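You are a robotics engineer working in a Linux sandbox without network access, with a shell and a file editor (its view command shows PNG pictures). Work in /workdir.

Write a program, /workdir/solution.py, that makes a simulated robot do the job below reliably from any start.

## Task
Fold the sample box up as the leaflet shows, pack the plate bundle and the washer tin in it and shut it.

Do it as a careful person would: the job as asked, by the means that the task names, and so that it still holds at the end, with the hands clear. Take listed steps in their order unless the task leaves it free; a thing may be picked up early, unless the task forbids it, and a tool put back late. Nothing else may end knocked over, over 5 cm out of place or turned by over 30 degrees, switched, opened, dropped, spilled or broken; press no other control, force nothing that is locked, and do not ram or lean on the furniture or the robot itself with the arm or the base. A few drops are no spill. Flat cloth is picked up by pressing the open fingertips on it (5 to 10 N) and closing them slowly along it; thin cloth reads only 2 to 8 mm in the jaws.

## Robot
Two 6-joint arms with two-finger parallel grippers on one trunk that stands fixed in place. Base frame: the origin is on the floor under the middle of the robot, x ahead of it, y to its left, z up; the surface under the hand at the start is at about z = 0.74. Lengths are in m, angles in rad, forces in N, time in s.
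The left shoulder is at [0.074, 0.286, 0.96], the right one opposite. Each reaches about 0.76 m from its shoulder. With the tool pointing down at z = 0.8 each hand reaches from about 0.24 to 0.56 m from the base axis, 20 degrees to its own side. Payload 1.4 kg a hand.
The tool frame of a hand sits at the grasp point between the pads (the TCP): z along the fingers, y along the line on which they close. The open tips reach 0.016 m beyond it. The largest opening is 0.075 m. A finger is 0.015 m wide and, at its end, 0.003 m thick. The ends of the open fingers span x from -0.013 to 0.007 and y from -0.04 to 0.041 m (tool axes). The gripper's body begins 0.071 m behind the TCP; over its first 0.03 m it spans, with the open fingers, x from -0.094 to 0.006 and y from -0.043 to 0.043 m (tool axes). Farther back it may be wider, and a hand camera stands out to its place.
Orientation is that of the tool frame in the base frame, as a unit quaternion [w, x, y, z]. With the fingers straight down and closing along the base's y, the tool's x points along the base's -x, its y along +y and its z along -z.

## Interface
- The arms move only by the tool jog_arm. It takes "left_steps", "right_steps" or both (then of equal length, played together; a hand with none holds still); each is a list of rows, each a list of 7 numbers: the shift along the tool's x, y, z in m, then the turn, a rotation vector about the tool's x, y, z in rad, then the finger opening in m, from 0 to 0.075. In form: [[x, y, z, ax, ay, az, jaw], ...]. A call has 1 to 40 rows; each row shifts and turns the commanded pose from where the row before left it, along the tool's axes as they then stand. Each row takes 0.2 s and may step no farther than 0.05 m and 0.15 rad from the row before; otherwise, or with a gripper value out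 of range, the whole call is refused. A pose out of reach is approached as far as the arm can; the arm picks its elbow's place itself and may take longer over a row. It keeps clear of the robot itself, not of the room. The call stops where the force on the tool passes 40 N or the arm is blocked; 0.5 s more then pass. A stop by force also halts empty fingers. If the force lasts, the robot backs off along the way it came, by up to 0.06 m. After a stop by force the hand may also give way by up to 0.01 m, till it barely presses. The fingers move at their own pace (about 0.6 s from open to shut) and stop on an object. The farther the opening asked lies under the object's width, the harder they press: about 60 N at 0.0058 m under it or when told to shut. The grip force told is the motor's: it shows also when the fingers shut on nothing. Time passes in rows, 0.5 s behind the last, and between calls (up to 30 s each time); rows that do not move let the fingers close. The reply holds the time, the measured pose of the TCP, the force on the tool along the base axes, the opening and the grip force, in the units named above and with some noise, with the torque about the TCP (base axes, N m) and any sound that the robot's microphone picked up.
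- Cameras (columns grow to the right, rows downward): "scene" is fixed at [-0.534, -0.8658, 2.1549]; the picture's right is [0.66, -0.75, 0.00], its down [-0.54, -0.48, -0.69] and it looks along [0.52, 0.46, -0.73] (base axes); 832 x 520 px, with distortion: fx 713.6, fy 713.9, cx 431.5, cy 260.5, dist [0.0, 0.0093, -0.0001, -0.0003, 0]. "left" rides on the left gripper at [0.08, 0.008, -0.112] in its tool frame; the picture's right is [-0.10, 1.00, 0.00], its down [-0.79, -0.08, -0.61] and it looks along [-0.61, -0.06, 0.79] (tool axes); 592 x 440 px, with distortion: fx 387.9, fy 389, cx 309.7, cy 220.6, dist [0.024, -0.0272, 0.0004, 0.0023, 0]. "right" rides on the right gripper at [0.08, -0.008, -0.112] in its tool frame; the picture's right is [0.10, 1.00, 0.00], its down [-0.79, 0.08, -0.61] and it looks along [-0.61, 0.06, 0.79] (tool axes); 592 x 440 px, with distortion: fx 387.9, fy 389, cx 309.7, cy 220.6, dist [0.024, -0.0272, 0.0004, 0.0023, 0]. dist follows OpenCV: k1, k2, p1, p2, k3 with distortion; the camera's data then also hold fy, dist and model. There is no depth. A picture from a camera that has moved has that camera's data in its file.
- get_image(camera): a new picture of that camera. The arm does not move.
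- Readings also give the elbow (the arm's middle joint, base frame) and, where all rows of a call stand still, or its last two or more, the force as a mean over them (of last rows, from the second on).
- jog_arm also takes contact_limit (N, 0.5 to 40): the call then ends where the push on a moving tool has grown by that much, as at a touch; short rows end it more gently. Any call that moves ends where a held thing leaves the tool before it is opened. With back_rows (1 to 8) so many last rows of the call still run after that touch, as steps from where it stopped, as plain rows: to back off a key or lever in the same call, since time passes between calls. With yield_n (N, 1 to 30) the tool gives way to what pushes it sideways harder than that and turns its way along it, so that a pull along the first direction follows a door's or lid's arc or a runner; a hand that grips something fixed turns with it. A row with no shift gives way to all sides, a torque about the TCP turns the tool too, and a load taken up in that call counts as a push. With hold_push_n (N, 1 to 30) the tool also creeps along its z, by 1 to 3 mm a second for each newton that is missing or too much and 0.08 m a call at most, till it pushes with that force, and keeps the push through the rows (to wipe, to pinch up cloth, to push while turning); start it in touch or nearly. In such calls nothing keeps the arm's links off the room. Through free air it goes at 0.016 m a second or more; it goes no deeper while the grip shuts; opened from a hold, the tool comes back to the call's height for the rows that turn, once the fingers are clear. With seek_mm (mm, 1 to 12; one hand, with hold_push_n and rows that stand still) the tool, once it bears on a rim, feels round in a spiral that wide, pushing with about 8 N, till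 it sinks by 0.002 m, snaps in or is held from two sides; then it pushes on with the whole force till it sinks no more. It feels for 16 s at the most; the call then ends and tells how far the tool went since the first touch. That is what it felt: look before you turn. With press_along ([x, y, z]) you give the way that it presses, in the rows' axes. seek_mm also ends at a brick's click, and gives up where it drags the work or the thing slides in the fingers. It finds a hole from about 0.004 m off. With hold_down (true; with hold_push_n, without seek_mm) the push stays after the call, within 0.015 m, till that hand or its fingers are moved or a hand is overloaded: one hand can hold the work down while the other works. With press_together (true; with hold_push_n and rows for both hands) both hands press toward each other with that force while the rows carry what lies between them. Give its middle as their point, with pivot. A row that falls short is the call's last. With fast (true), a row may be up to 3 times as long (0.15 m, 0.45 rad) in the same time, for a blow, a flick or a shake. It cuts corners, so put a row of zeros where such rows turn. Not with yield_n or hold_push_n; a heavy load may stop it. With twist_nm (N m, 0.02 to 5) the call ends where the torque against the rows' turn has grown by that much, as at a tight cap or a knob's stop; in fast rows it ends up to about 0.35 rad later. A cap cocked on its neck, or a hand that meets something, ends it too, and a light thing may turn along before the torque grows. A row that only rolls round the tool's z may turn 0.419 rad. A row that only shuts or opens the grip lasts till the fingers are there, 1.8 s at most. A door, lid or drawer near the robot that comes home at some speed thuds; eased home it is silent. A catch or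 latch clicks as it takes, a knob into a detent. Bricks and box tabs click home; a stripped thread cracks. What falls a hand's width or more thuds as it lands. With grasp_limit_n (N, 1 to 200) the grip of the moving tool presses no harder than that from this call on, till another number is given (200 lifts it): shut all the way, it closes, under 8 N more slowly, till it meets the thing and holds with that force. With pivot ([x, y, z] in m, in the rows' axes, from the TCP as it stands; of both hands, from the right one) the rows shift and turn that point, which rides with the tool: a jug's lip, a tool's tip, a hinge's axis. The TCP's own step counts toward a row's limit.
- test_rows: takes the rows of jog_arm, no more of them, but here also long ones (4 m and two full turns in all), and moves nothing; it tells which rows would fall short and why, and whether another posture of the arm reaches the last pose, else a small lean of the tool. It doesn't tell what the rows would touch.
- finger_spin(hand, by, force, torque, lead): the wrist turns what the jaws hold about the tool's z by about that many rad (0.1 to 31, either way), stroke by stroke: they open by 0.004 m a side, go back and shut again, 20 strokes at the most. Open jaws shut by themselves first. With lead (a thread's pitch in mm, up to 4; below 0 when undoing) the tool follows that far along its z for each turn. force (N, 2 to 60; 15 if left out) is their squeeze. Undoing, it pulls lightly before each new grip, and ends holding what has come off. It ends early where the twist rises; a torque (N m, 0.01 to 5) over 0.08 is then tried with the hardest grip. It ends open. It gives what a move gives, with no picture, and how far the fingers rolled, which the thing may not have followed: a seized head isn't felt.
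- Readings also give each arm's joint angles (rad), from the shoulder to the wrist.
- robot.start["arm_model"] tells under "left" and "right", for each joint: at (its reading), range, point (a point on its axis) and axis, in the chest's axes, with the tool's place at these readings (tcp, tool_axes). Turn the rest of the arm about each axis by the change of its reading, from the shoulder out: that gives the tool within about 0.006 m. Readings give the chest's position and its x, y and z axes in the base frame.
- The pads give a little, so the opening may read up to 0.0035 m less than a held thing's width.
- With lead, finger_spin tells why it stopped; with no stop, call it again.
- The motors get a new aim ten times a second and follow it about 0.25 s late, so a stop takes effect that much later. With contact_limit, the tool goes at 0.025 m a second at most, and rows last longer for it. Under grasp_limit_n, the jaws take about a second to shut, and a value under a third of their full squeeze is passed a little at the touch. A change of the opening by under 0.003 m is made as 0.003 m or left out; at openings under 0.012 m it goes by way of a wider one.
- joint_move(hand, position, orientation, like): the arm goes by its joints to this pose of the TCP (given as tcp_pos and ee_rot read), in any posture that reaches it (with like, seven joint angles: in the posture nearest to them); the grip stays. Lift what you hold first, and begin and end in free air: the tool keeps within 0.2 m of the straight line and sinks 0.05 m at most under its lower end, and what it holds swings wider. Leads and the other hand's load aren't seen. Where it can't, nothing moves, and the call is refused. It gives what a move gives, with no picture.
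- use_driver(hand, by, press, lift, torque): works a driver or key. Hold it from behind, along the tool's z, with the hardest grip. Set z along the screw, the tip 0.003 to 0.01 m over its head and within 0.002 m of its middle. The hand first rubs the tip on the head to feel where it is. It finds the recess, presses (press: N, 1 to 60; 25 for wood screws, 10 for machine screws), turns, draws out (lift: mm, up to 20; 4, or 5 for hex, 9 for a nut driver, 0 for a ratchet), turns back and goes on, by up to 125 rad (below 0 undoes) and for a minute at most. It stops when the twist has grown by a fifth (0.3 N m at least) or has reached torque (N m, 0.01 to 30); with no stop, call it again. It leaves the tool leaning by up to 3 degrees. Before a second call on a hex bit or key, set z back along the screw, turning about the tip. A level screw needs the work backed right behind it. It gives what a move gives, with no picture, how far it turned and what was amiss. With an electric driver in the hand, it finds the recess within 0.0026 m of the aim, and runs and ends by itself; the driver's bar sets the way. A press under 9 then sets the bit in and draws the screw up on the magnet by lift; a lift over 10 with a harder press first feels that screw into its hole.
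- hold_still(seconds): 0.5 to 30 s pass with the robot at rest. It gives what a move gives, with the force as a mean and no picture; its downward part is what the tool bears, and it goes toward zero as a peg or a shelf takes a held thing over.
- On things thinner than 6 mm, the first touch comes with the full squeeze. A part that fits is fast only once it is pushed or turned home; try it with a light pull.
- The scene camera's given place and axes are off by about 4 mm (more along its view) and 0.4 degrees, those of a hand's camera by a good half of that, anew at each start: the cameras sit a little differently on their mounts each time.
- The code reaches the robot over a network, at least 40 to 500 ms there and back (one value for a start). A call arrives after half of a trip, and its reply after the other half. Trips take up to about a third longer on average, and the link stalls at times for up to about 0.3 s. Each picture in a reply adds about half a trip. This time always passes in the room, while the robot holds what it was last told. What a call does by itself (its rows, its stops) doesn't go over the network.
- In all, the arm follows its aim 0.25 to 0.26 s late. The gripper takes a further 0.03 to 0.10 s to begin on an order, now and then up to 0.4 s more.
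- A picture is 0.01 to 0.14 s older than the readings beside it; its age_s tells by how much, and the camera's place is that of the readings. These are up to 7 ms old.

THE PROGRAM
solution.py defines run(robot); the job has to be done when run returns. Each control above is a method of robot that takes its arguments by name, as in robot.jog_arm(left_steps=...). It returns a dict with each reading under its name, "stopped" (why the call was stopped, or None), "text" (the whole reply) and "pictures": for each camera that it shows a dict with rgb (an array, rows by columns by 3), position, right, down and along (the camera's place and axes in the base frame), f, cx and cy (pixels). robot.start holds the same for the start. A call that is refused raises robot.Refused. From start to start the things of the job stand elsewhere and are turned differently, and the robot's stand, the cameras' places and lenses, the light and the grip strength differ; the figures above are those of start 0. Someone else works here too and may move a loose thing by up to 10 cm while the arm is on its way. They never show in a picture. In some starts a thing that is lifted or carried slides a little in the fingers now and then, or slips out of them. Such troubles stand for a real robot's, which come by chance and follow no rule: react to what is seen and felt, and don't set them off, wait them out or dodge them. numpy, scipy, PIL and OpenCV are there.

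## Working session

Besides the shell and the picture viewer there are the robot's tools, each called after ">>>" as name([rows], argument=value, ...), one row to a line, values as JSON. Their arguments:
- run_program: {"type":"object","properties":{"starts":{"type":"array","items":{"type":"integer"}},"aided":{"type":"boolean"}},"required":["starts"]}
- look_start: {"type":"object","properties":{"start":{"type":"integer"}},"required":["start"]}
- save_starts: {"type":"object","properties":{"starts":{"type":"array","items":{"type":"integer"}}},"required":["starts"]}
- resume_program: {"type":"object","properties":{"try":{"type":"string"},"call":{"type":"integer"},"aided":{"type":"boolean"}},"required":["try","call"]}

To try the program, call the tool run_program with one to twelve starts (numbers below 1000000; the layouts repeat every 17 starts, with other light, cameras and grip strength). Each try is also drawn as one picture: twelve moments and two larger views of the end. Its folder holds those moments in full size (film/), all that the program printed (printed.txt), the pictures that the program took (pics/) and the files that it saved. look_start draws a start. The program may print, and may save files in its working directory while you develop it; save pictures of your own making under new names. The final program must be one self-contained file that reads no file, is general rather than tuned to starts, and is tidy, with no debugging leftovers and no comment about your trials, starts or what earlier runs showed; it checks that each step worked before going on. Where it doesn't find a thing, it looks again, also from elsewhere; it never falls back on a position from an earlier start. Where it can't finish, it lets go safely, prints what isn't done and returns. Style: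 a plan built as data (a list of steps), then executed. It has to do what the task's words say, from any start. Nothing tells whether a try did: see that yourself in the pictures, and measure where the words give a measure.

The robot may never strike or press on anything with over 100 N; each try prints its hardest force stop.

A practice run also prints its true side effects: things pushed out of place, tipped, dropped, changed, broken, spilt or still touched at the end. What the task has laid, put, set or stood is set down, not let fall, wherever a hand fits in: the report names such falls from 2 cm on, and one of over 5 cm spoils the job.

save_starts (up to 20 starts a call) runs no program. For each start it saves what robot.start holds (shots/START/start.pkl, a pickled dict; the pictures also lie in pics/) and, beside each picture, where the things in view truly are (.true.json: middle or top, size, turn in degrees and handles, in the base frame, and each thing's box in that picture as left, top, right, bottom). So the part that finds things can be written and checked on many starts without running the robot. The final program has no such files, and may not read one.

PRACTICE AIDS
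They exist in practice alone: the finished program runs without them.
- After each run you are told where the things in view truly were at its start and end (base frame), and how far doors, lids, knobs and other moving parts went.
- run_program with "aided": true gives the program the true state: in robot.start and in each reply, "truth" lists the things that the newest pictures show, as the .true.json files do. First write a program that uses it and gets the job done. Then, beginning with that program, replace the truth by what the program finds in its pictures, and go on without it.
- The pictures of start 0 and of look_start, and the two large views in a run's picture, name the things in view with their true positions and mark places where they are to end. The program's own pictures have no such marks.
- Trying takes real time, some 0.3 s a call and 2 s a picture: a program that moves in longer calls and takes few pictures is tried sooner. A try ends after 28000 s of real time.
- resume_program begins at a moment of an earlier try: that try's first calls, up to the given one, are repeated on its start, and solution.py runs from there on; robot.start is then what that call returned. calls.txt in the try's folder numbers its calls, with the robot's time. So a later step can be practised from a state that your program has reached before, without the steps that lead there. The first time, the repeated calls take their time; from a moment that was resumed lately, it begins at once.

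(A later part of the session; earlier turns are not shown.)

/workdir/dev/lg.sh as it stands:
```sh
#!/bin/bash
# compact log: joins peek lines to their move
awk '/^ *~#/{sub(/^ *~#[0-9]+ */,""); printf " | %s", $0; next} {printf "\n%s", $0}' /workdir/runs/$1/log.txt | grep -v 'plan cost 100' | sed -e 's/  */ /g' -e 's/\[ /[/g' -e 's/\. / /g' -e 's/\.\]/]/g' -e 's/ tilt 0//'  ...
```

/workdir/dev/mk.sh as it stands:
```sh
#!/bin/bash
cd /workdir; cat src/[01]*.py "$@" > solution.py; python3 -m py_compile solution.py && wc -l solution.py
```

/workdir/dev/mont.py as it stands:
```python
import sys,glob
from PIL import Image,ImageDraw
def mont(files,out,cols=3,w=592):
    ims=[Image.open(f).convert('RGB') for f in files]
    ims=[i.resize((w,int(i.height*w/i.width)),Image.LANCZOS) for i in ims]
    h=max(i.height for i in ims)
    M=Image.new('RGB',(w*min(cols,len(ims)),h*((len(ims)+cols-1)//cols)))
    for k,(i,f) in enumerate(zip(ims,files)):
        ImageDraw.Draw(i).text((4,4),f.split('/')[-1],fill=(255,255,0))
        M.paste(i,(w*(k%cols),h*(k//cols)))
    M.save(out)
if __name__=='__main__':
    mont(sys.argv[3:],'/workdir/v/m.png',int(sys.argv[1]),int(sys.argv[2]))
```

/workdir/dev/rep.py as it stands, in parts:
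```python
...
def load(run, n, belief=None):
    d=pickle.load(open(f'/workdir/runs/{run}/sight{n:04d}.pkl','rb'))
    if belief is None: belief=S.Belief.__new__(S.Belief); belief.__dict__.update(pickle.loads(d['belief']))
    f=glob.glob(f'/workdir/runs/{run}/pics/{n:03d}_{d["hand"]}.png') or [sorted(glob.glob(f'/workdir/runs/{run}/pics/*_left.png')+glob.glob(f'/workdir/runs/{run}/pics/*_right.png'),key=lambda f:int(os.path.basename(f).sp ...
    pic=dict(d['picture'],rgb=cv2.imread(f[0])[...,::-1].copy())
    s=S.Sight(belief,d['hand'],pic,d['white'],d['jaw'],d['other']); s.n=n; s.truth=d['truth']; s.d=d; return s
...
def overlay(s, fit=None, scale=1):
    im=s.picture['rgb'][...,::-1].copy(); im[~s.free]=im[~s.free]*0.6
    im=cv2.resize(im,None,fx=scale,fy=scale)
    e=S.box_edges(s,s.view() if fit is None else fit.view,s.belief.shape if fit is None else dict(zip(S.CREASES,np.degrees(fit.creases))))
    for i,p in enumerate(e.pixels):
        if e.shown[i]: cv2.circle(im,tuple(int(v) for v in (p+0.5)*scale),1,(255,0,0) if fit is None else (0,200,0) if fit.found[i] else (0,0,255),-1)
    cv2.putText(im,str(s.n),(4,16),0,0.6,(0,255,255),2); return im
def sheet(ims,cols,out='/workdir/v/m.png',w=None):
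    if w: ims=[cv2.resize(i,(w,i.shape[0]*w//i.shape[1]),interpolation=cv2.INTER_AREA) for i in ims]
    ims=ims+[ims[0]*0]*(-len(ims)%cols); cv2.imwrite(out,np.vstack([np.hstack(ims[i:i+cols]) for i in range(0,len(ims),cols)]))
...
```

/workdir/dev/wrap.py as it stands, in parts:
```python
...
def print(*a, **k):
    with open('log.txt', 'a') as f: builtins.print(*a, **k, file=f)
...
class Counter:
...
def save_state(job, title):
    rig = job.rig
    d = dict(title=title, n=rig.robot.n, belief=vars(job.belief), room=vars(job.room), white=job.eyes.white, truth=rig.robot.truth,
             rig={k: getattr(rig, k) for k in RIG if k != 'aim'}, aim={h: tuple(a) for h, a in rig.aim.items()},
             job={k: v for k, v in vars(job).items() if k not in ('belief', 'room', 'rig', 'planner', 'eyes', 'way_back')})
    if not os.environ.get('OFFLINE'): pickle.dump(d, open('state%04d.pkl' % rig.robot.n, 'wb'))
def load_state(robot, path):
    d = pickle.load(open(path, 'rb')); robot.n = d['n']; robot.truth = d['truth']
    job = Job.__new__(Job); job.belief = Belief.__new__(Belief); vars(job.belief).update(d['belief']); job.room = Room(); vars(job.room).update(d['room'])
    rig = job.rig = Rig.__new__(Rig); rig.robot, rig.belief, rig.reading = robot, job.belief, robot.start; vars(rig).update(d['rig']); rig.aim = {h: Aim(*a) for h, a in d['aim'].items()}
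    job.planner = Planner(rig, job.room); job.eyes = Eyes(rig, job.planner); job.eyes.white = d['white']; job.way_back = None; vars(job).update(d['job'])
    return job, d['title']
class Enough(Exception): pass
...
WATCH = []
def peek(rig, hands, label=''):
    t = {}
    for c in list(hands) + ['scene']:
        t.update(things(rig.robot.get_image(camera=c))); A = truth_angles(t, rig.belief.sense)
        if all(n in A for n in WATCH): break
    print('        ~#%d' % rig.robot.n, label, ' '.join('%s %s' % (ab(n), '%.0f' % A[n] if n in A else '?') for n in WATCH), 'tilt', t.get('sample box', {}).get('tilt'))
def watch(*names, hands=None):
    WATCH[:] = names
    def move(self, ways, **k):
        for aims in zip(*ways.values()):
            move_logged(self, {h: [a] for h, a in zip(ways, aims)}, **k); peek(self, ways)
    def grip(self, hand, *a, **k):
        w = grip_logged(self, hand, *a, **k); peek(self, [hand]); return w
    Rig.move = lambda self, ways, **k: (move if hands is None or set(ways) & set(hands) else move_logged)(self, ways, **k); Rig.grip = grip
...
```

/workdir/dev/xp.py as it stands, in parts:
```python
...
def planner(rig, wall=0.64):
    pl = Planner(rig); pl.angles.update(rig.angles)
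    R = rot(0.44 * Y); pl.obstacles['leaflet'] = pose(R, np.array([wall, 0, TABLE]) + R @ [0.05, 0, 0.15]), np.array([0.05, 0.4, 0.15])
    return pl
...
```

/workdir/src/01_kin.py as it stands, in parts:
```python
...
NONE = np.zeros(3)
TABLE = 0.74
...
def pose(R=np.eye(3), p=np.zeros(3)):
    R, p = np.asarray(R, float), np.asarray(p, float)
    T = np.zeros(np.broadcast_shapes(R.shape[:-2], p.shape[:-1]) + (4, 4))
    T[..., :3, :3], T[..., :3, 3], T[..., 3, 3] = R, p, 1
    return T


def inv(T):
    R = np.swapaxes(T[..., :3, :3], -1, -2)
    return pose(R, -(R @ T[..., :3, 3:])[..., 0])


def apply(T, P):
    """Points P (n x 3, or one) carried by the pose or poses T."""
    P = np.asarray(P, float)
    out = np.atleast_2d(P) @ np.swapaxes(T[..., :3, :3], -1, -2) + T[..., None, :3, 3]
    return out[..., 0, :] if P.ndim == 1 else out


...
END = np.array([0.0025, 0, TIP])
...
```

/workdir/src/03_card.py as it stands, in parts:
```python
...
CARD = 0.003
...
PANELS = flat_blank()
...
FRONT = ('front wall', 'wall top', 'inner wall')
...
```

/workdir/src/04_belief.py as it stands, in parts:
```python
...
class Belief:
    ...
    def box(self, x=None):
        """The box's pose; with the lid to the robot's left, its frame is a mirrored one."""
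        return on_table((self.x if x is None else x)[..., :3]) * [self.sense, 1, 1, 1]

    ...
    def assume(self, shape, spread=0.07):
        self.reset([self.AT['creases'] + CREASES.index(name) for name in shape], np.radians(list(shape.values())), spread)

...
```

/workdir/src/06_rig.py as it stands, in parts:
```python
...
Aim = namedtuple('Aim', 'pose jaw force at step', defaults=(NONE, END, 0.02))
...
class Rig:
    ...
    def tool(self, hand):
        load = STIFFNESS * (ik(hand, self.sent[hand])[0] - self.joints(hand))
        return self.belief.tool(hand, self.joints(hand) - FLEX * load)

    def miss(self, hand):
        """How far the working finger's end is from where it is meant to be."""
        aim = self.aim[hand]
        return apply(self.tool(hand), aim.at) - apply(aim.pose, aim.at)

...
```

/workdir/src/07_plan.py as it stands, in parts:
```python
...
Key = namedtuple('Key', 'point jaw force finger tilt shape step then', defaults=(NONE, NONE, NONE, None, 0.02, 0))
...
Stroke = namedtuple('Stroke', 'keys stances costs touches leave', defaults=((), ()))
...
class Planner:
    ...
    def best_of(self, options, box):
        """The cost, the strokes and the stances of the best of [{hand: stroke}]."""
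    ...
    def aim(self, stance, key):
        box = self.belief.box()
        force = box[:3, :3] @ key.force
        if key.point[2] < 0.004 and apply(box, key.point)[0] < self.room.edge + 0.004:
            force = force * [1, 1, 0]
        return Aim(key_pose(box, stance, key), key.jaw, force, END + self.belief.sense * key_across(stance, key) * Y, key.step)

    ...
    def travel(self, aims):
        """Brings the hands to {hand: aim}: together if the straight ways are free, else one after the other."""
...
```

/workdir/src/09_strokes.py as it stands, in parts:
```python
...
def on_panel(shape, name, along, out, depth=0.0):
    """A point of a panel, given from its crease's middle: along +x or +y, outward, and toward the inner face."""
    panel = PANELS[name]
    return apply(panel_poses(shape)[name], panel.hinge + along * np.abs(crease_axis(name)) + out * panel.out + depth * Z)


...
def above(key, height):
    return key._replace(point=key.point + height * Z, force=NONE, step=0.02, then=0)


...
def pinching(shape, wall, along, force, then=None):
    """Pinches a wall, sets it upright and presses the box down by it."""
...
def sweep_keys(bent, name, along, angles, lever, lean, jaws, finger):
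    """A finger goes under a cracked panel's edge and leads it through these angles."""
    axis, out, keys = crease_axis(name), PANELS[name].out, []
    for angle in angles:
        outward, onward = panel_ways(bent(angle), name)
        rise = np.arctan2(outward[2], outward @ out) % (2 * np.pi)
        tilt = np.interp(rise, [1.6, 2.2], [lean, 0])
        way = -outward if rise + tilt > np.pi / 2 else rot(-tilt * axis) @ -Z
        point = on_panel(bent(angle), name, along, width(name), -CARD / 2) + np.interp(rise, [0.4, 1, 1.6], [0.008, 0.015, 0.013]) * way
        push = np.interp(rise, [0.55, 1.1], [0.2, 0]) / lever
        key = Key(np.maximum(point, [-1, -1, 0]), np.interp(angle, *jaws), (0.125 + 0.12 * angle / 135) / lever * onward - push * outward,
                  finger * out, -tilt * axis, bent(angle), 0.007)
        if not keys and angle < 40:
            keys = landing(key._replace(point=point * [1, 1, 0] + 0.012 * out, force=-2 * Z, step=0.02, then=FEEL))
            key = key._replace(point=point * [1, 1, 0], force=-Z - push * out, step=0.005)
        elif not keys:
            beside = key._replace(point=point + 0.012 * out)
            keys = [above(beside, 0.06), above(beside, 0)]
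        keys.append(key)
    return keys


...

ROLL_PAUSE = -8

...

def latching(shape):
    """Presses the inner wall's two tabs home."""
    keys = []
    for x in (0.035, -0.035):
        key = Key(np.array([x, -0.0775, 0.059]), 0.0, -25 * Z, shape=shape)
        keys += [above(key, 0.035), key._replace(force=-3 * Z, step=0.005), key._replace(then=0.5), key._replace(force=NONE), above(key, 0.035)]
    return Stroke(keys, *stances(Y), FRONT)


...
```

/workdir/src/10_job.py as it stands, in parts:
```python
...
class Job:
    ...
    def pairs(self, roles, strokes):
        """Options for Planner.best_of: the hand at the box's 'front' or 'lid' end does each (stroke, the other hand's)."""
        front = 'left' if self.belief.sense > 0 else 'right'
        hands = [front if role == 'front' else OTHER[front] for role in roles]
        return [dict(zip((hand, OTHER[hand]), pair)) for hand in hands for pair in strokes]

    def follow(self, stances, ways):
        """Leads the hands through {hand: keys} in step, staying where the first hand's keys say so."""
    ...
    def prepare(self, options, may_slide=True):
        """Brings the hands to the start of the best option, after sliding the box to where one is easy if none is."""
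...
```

```bash
cd /workdir; cat src/02_body.py; grep -n "HEEL" src/*.py dev/*.py | head -5; python3 dev/mont.py 2 640 runs/070_start11/film/$(ls runs/070_start11/film | sed -n 3p) runs/070_start11/film/$(ls runs/070_start11/film | sed -n 4p); ls runs/070_start11/film | head -20 | tr '\n' ' '
```

```text
# ---------------------------------------------------------------- the robot's shape, as balls (x, y, z, radius)

def row_of_balls(a, b, r0, r1, n):
    return np.linspace(np.r_[a, r0], np.r_[b, r1], n)


UPPER_ARM = row_of_balls([0, 0, 0.09], [0, 0, 0.264], 0.042, 0.042, 5)
FOREARM = np.vstack([row_of_balls([0, 0, 0.01], [0.05, 0, 0.06], 0.045, 0.04, 3),
                     row_of_balls([0.09, 0, 0.06], [0.245, 0, 0.06], 0.033, 0.038, 6)])
WRIST = np.array([[0.025, 0, 0.04, 0.035], [0.074, 0, 0.055, 0.036], [0.074, 0, 0.075, 0.036]])
PALM = np.vstack([row_of_balls([-0.044, 0, -0.185], [-0.044, 0, -0.115], 0.034, 0.034, 4),
                  row_of_balls([0.005, 0, -0.124], [0.065, 0, -0.122], 0.009, 0.009, 5), [[0.088, 0, -0.122, 0.018]]]
                 + [row_of_balls([-0.082, y, -0.085], [-0.006, y, -0.085], 0.016, 0.016, 4) for y in (-0.03, 0, 0.03)])
FINGER = np.vstack([row_of_balls([0.003, 0.002, 0.013], [0.0, 0.008, -0.064], 0.003, 0.009, 9),
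                    row_of_balls([-0.004, 0.002, 0.013], [-0.036, 0.005, -0.032], 0.003, 0.006, 7),
                    row_of_balls([-0.048, 0.007, -0.046], [-0.086, 0.008, -0.062], 0.007, 0.009, 4), [[-0.025, 0.007, -0.055, 0.01]]])


def placed(T, balls):
    P = apply(T, balls[:, :3])
    return np.concatenate([P, np.broadcast_to(balls[:, 3:], P.shape[:-1] + (1,))], -1)


def hand_balls(jaw):
    finger = FINGER + [0, jaw / 2, 0, 0]
    return np.vstack([finger, finger * [1, -1, 1, 1], PALM])


def arm_balls(hand, q, jaw):
    F = chain(hand, q)
    return np.concatenate([placed(F[6], hand_balls(jaw)), placed(F[3], WRIST), placed(F[2], FOREARM), placed(F[1], UPPER_ARM)], -2)


def ball_gap(A, B):
    """The least distance between two sets of balls."""
    a, b = A[..., :3], B[..., :3]
    d = (a * a).sum(-1)[..., None] + (b * b).sum(-1)[..., None, :] - 2 * a @ np.swapaxes(b, -1, -2)
    return (np.sqrt(np.maximum(d, 0)) - A[..., 3:] - B[..., None, :, 3]).min((-1, -2))


def block_gaps(balls, T, half):
    """The distance of each ball from a block with this pose and these half sizes."""
    d = np.abs((balls[..., :3] - T[:3, 3]) @ T[:3, :3]) - half
    return np.linalg.norm(np.maximum(d, 0), axis=-1) + np.minimum(d.max(-1), 0) - balls[..., 3]


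def trunk_gap(balls):
    shelf = block_gaps(balls, pose(p=[0, 0, 0.865]), [0.16, 0.45, 0.028]).min(-1)
    mast = (np.hypot(balls[..., 0] + 0.02, balls[..., 1]) - np.where(balls[..., 2] < 0.86, 0.13, 0.06) - balls[..., 3]).min(-1)
    return np.minimum(shelf, mast)
dev/kin.py:78:HEEL = np.array([-0.094, 0, -0.071])
dev/ops.py:79:    a = A[-1]; T = pose(p=rig.tips(h) - apply(a.pose, END)) @ a.pose; T = up(T, TABLE + 0.058 - apply(T, HEEL)[2])
dev/ops.py:80:    for F in (3, 10, 17, 24): rig.move({h: [Aim(T, 0.0, -F * Z, HEEL, 0.005)]}); pk(rig, h, 'press')
dev/ops.py:81:    save(rig); rig.move({h: [Aim(T, 0.0, NONE, HEEL)]}); rig.grip(h, 0.03, 5); pk(rig, h, 'open'); save(rig)
00_0s.png 01_27s.png 02_51s.png 03_81s.png 04_114s.png 05_143s.png 06_183s.png 07_233s.png 08_298s.png 09_393s.png 10_498s.png 11_614s.png 
```

View /workdir/v/m.png

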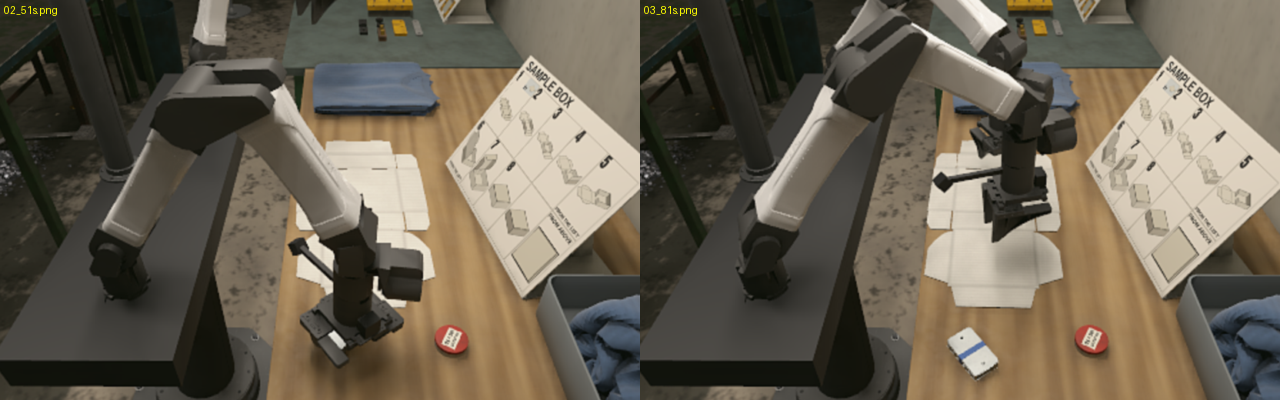

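```bash
cd /workdir; python3 - <<'E'
s=open('src/09_strokes.py').read()
a=s.index("ROLL_PAUSE = -8"); b=s.index("def latching")
s=s[:a]+'''ROLL_PAUSE = -7


def rolling(shape, way):
    """Lifts the front wall by the inner wall's edge and rolls that over and down, till both lie between the fingers."""
    def bent(angle):
        bend = max(angle - 90, 0) / 2
        return {**shape, 'front wall': angle - 2 * bend, 'wall top': bend, 'inner wall': bend}

    def key(point, jaw, force, state):
        return Key(np.r_[0.042 * way, point], jaw, np.array(force, float), Y, NONE, state, 0.007)

    def over(state, force, away=0.0):
        return key(on_panel(state, 'inner wall', 0, 0.037, -CARD / 2 - away)[1:], 0.055, force, state)

    start = sum(shape[name] for name in FRONT)
    if start < 70:
        keys = sweep_keys(bent, 'inner wall', 0.042 * way, np.r_[max(start, 6), np.linspace(start + 10, 90, 6)], 0.117, 0.45, ([25, 80], [0, 0.055]), -1)
    else:
        keys = [above(over(shape, NONE, 0.015), 0.06), over(shape, NONE, 0.015), over(shape, (0, 1.5, -1))]
    keys += [over(bent(angle), force) for angle, force in ((120, (0, 3, -1.7)), (140, (0, 2.4, -3)), (160, (0, 1.5, -4.2))) if angle > min(start + 20, 150)]
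    keys += [key(point, jaw, force, bent(angle)) for angle, point, jaw, force in (
        (180, (-0.039, 0.058), 0.055, (0, 0, -5.5)), (200, (-0.041, 0.042), 0.05, (0, -1, -6)), (230, (-0.044, 0.025), 0.044, (0, -2, -6)),
        (240, (-0.052, 0.016), 0.036, (0, -1, -3)), (245, (-0.061, 0.012), 0.03, (0, 0, 0)))]
    free = keys[-1]._replace(force=NONE, shape=bent(270))
    keys += [free, above(free, 0.075)._replace(step=0.01)]
    found, costs = stances(Y, (-0.3, 0.3), (-0.08, 0, 0.08))
    used = (found[:, 2, 0] > 0) & (found[:, 0, 0] * way > 0)
    return Stroke(keys, found[used], costs[used], FRONT + ('near front ear', 'far front ear'))


'''+s[b:]
s=s.replace("push = np.interp(rise, [0.55, 1.1], [0.2, 0]) / lever","push = np.interp(rise, [0.55, 1.1], [max(0.2 / lever, 3.6), 0])")
open('src/09_strokes.py','w').write(s)
E
cat > dev/x.py <<'E'
def run(robot):
    robot = Counter(robot); self, _ = load_state(robot, '/workdir/runs/070_start3/state0205.pkl')
    shape = self.belief.shape
    strokes, stances = self.prepare(self.pairs(('front',), [(rolling(shape, way), pinching(shape, 'far side', 0.045, 10)) for way in (1, -1)]))
    (hand, stroke), (other, hold) = strokes.items(); WATCH[:] = FRONT + ('far side', 'near side')
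    self.follow(stances, {other: hold.keys})
    self.follow(stances, {hand: stroke.keys[:ROLL_PAUSE]}); peek(self.rig, [hand])
    self.follow(stances, {other: hold.leave})
    self.belief.assume({name: stroke.keys[ROLL_PAUSE - 1].shape[name] for name in FRONT})
    rest = Stroke(stroke.keys[ROLL_PAUSE - 1:], stances[hand][None], np.zeros(1), tuple(PANELS))
    holds = [pinching(self.belief.shape, 'near side', along, 12) for along in (0.045, 0.06)]
    _, strokes, stances = self.planner.best_of([{hand: rest, other: hold} for hold in holds], self.belief.box())
    self.planner.travel({other: self.planner.aim(stances[other], strokes[other].keys[0])})
    self.follow(stances, {other: strokes[other].keys})
    self.follow(stances, {hand: stroke.keys[ROLL_PAUSE:-2]}); peek(self.rig, [hand]); save_state(self, 'x')
    watch(*WATCH); rig = self.rig
    for n in (25, 40, 200): rig.grip(hand, 0.0, 8, grasp_limit_n=n)
    save_state(self, 'x')
    rig.grip(hand, 0.0, 6, grasp_limit_n=9)
    HEEL = np.array([-0.094, 0, -0.071]); a = rig.aim[hand]; B = inv(self.belief.box())
    T = pose(p=rig.miss(hand) * [1, 1, 0]) @ a.pose; T = pose(p=(TABLE + 0.058 - apply(T, HEEL)[2]) * Z) @ T
    for F in (3, 12, 25): rig.move({hand: [Aim(T, 0.0, -F * Z, HEEL, 0.005)]}); print('tips', apply(B @ rig.tool(hand), END) * 1000)
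    rig.grip(hand, 0.02, 5, grasp_limit_n=200)
    rig.move({hand: [Aim(T, 0.02, NONE, HEEL)]})
    self.follow(stances, {hand: stroke.keys[-2:]})
    self.follow(stances, {other: strokes[other].leave}); save_state(self, 'x')
E
dev/mk.sh dev/wrap.py dev/x.py
```

```text
2129 solution.py
```

>>> resume_program(try="070_start3", call=205, aided=true)

```text
start 3: the program ran to its end; ended at 545 s after 40 calls; force stops 0; side effects: none; picture: runs/072_start3/film.png
truly, at the start (base frame, m): sample box middle [0.407, -0.065, 0.741], turned 42.0 degrees; plate bundle middle [0.365, -0.323, 0.748], turned 16.0 degrees; sample box inside top [0.406, -0.063, 0.743], turned 42.0 degrees; washer tin middle [0.517, -0.332, 0.748], turned -102.0 degrees; folded work shirt middle [0.44, 0.496, 0.769], turned -89.0 degrees; folded work shirt middle [0.457, 0.501, 0.749], turned -91.0 degrees; sample box right lid wing middle [0.337, 0.165, 0.741], turned to 0.0 degrees (shut 90.0, open 0.0); sample box lid flap middle [0.196, 0.166, 0.741], turned to 0.0 degrees (shut 90.0, open 0.0); sample box lid middle [0.263, 0.093, 0.741], turned to -0.0 degrees (shut 90.0, open 0.0); sample box right back ear middle [0.419, 0.092, 0.741], turned to 0.0 degrees (shut 90.0, open 0.0); top tool cabinet drawer middle [-0.15, -0.767, 0.872], slid to 0.0 (shut 0.0, open 0.375); sample box back wall middle [0.333, 0.016, 0.741], turned to -0.0 degrees (shut 90.0, open 0.0); sample box left lid wing middle [0.185, 0.025, 0.741], turned to 0.0 degrees (shut 90.0, open 0.0); second tool cabinet drawer middle [-0.15, -0.767, 0.779], slid to 0.0 (shut 0.0, open 0.375)
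truly, at the end (base frame, m): sample box middle [0.41, -0.092, 0.741], turned -1.0 degrees; plate bundle middle [0.37, -0.385, 0.748], turned 10.0 degrees; sample box inside top [0.41, -0.09, 0.743], turned -1.0 degrees; washer tin middle [0.52, -0.366, 0.748], turned -101.0 degrees; sample box wall top middle [0.408, -0.17, 0.797], turned to 89.1 degrees (shut 90.0, open 0.0); sample box left front ear middle [0.35, -0.169, 0.769], turned to 89.6 degrees (shut 90.0, open 0.0); sample box inner wall middle [0.408, -0.166, 0.769], turned to 90.2 degrees (shut 90.0, open 0.0); sample box front wall middle [0.407, -0.173, 0.769], turned to 89.5 degrees (shut 90.0, open 0.0); sample box left side middle [0.323, -0.089, 0.769], turned to 89.8 degrees (shut 90.0, open 0.0); sample box left back ear middle [0.354, -0.011, 0.769], turned to 87.7 degrees (shut 90.0, open 0.0); sample box right front ear middle [0.465, -0.171, 0.769], turned to 89.6 degrees (shut 90.0, open 0.0); sample box back wall middle [0.412, 0.018, 0.742], turned to 0.0 degrees (shut 90.0, open 0.0); sample box right side middle [0.496, -0.094, 0.769], turned to 89.2 degrees (shut 90.0, open 0.0); sample box right back ear middle [0.469, -0.012, 0.769], turned to 84.2 degrees (shut 90.0, open 0.0); sample box left lid wing middle [0.312, 0.127, 0.745], turned to 10.0 degrees (shut 90.0, open 0.0); sample box lid middle [0.415, 0.122, 0.742], turned to -0.0 degrees (shut 90.0, open 0.0)
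truly, parts that move: sample box right lid wing turns from 90 (shut) to 0 (open) degrees: 0 at the start, 0 to 5.1 on the way, 1.1 at the end; sample box lid flap turns from 90 (shut) to 0 (open) degrees: 0 at the start, 0 to 0.4 on the way, 0.3 at the end; sample box lid turns from 90 (shut) to 0 (open) degrees: -0 at the start, -0.7 to 10.9 on the way, -0 at the end; sample box right back ear turns from 90 (shut) to 0 (open) degrees: 0 at the start, -10.9 to 151.4 on the way, 84.2 at the end; top tool cabinet drawer slides from 0 (shut) to 375 (open) mm: 0 at the start, 0 to 0 on the way, 0 at the end; sample box back wall turns from 90 (shut) to 0 (open) degrees: -0 at the start, -1.9 to 13.5 on the way, 0 at the end; sample box left lid wing turns from 90 (shut) to 0 (open) degrees: 0 at the start, 0 to 22.7 on the way, 10 at the end; second tool cabinet drawer slides from 0 (shut) to 375 (open) mm: 0 at the start, 0 to 0 on the way, 0 at the end
```

```bash
cd /workdir; dev/lg.sh 072_start3
```

```text
 plan cost 0.3 option 0 of 2 {'r': ([0.29, 0.02, -0.96], [0.95, 0.08, 0.3]), 'l': ([0.0, -0.56, -0.83], [0.0, 0.83, -0.56])} at [403 -92.9] 0.1s
 fit #207 r 66/80 [0.3 1.8 0.9] 0.1s
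 fit #208 l 56/61 [-0.1 0.3 -0.6] 0.1s
 #209 l aim [-86.5 45 35.9] miss [0.1 -1 -0.6] F [1.7 -0.7 11.5] w2.1
 #210 r aim [42 -207.6 2.4] miss [3.2 -1.2 1.5] F [1.5 0.5 2.3] w0.0
 #211 r aim [42 -43.6 79.9] miss [-0.6 4.2 -0.5] F [1.9 0.1 4.4] w56.3 | fw 90 wt 54 iw 13 fs 90 ns 87
 #213 l aim [-86.5 45 100.9] miss [0.3 1.1 -2.8] F [-2.6 -1.6 -0.4] w40.1
 plan cost 0.1 option 0 of 2 {'r': ([0.29, 0.02, -0.96], [0.95, 0.08, 0.3]), 'l': ([0.0, -0.39, -0.92], [0.0, 0.92, -0.39])} at [402.8 -93.7] 0.1s
 #215 l aim [86.5 45 35.6] miss [1.3 -1.5 -3.6] F [0.1 -0.8 12.8] w2.1
 #216 r aim [42 -61 14.4] miss [-0.2 8 4.7] F [-0.7 1.4 1.5] w30.2 | fw 89 wt 96 iw 57 fs 90 ns 90
 #218 r grip 0 -> 22.1 | fw 89 wt 91 iw 72 fs 90 ns 90
 #220 r grip 0 -> 8.8 | fw 90 wt 72 iw 108 fs 88 ns 90
 #222 r grip 0 -> 8.8 | fw 90 wt 72 iw 108 fs 88 ns 90
 #224 r grip 0 -> 8.8 | fw 90 wt 72 iw 108 fs 88 ns 90
 #226 r aim [-72.2 -86.9 58 ] miss [-1.5 4.2 14.7] F [-3.1 0 9 ] w8.8 | fw 90 wt 72 iw 108 fs 88 ns 90
tips [44.3 -77.5 18.4]
 #228 r aim [-72.2 -86.9 58 ] miss [-1.4 4.1 14.2] F [-5.1 1.2 16.3] w8.8 | fw 90 wt 72 iw 108 fs 88 ns 90
tips [44.4 -77.1 18.1]
 ** #230 heard: click, click
 #230 r aim [-72.2 -86.9 58 ] miss [4.6 2.8 3.6] F [-4.6 2.2 26.6] w9.5 | fw 90 wt 87 iw 94 fs 89 ns 90
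tips [51.9 -76.7 11.2]
 #232 r grip 20 -> 20.4 | fw 90 wt 89 iw 90 fs 89 ns 90
 #234 r aim [-72.2 -86.9 58 ] miss [4.4 -2.5 6.2] F [1.8 -0.1 1.4] w20.4 | fw 90 wt 89 iw 90 fs 89 ns 90
 #236 r aim [42 -61 14.4] miss [0.6 -0.3 0.8] F [-0.9 1.1 -1.3] w30.4 | fw 90 wt 89 iw 90 fs 89 ns 90
 #238 r aim [42 -61 89.4] miss [0.7 0.1 -0.1] F [-0.3 -0.8 0.7] w30.4 | fw 90 wt 89 iw 90 fs 89 ns 90
 #240 l aim [86.5 45 35.6] miss [1.7 0.1 -3 ] F [-1.5 -0.4 2.3] w2.1 | fw 90 wt 89 iw 90 fs 89 ns 90
 #242 l aim [86.5 45 35.6] miss [2 0.2 -3.5] F [0.3 -0.4 0.3] w40.1 | fw 90 wt 89 iw 90 fs 89 ns 90
 #244 l aim [86.5 45 100.6] miss [0.3 -1.1 -3.2] F [0 0.1 -1.3] w40.1 | fw 90 wt 89 iw 90 fs 89 ns 90
```

```bash
cd /workdir; dev/lg.sh 070_start5 | sed -n '/=== #161/,/=== #213/p' | grep -v '^ fit'
```

```text
=== #161 404s crack the front wall attempt 0
 plan cost 2.3 option 8 of 12 {'r': ([0.0, -0.64, -0.76], [0.0, 0.76, -0.64]), 'l': ([-0.08, 0.29, -0.96], [-0.25, 0.92, 0.3])} at [408.8 91.4] 2.1s
 #165 l aim [0 -113.6 5.4] miss [1.1 0.6 -0.3] F [-1.4 0.9 19.6] w29.7
 #166 r aim [86.5 -1.1 104.2] miss [-0.9 0.6 19.6] F [2.2 8.2 2.4] w2.1
 #168 r aim [86.6 23.7 120.9] miss [0.3 0.8 -0.6] F [0.8 1.3 -0.3] w39.9
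 #169 l aim [0 -113.6 75.4] miss [-0.2 0.6 0.2] F [-0.6 0.6 -1.2] w29.7
 #172 441s cpu38 box [407.8 91.2 178 ] err [-8.4 0.6 0.7]
 fw 3(-0) wt 1(6) lid -3(0) ns 89(88) nw 3(8) nfe 141(-14!!) nbe 90(85) fs 75(75) ffe 83(84) fbe 90(86)
=== #172 441s crack the front wall attempt 1
 plan cost 1.8 option 10 of 12 {'r': ([0.0, -0.64, -0.76], [0.0, 0.76, -0.64]), 'l': ([-0.08, 0.29, -0.96], [-0.25, 0.92, 0.3])} at [407.8 91.2] 1.7s
 #176 l aim [0 -113.6 5.4] miss [2.6 0.9 -0.5] F [0.7 1.7 21.7] w30.0
 #177 r aim [87.1 0.7 102.8] miss [-1.5 6 13.2] F [1.1 7.2 1.6] w2.1
 #179 r aim [88.3 24.3 120.3] miss [-0.8 0.8 -0.4] F [0.1 -0.4 -0.3] w39.9
 #180 l aim [0 -113.6 75.4] miss [1.1 -0 0.5] F [-1.4 -0.1 -0.7] w30.0
 #183 478s cpu43 box [407.3 91.3 177.6] err [-8.4 0.4 0.8]
 fw 4(0) wt 1(8!!) ns 89(88) nw 3(8) nfe 141(-14!!) nbe 90(85) fs 75(75) ffe 82(84) fbe 89(86)
=== #183 478s crack the front wall attempt 2
 plan cost 2.1 option 14 of 16 {'r': ([0.0, -0.64, -0.76], [0.0, 0.76, -0.64]), 'l': ([-0.08, 0.29, -0.96], [-0.25, 0.92, 0.3])} at [407.3 91.3] 1.9s
 #187 l aim [-0 -113.6 5.4] miss [1.7 0.5 -0.6] F [0.1 1.9 21.2] w30.0
 #188 r aim [87.1 2.4 101.4] miss [-1.4 4 12.8] F [1.7 8.9 2.4] w2.1
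 #190 r aim [88.3 24.9 119.8] miss [0.4 0.8 -1.4] F [-0.7 -0.1 0.1] w39.9
 #191 l aim [-0 -113.6 75.4] miss [-0.4 0.5 0.4] F [0.4 -0.3 -0.5] w30.0
 #194 518s cpu48 box [406.7 91.7 177.3] err [-8.7 0.5 0.7]
 fw 4(0) wt 1(8!!) flap -2(-0) ns 87(88) nw 3(8) nfe 147(-14!!) nbe 89(85) fs 75(75) ffe 83(84) fbe 89(85)
=== #194 518s roll the front wall over attempt 0
 plan cost 2.2 option 0 of 2 {'l': ([0.41, 0.0, -0.91], [0.91, 0.0, 0.41]), 'r': ([0.0, -0.56, -0.83], [0.0, 0.83, -0.56])} at [406.7 91.7] 0.1s
 #198 r aim [-86.5 45 35.9] miss [-0.2 -2.3 0.5] F [1.5 2.6 10 ] w2.1
 #199 l aim [42 -208.2 2.9] miss [0.5 -1.5 1.8] F [2.7 0.4 4.7] w0.0
 #200 l aim [42 -43.6 81.1] miss [2.2 4.4 -4.6] F [0.4 -1.1 2.5] w54.3
 #201 r aim [-86.5 45 100.9] miss [-1.4 0.9 -1.7] F [0.6 0.6 -0.3] w39.9
 plan cost 1.2 option 1 of 2 {'l': ([0.41, 0.0, -0.91], [0.91, 0.0, 0.41]), 'r': ([0.0, -0.3, -0.96], [0.0, 0.96, -0.3])} at [407.1 91.7] 0.1s
 #203 r aim [86.5 60 35.4] miss [-0.8 -2.6 -1.1] F [-1.3 -0.1 12.5] w2.1
 #204 l aim [42 -63 27.3] miss [-1.6 1.9 31.5] F [-3.2 0.2 11.7] w30.6
 #205 l grip 0 -> 0.0
 #206 l grip 30 -> 29.7
 #207 l aim [42 -63 87.3] miss [1 -10 -2.1] F [-2 -1.3 -0.3] w30.0
 #208 r aim [86.5 60 100.4] miss [-1.1 1.2 0.2] F [-0.2 -1.1 -0.7] w39.9
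roll the front wall over: the inner wall did not go in
 #213 567s cpu51 box [406.6 69.8 179.1] err [-6.8 2.4 0.4]
 fw 42(45) wt 84(53!!) iw 84(10!!) flap -3(-0) ns 90(83!!) nw 5(8) nfe 90(-25!!) nbe 89(85) fs 85(75!!) ffe 86(85) fbe 89(85)
=== #213 567s roll the front wall over attempt 1
```

```bash
cd /workdir; python3 - <<'E'
import sys; sys.path.insert(0,'dev')
from rep import *
ims=[]
for run,ns in (('070_start0',[94,95]),('070_start11',[118,119]),('070_start5',[138,139])):
    for n in ns:
        s=load(run,n); ims.append(overlay(s))
sheet(ims,2,w=560)
E
```

```text
(no output)
```

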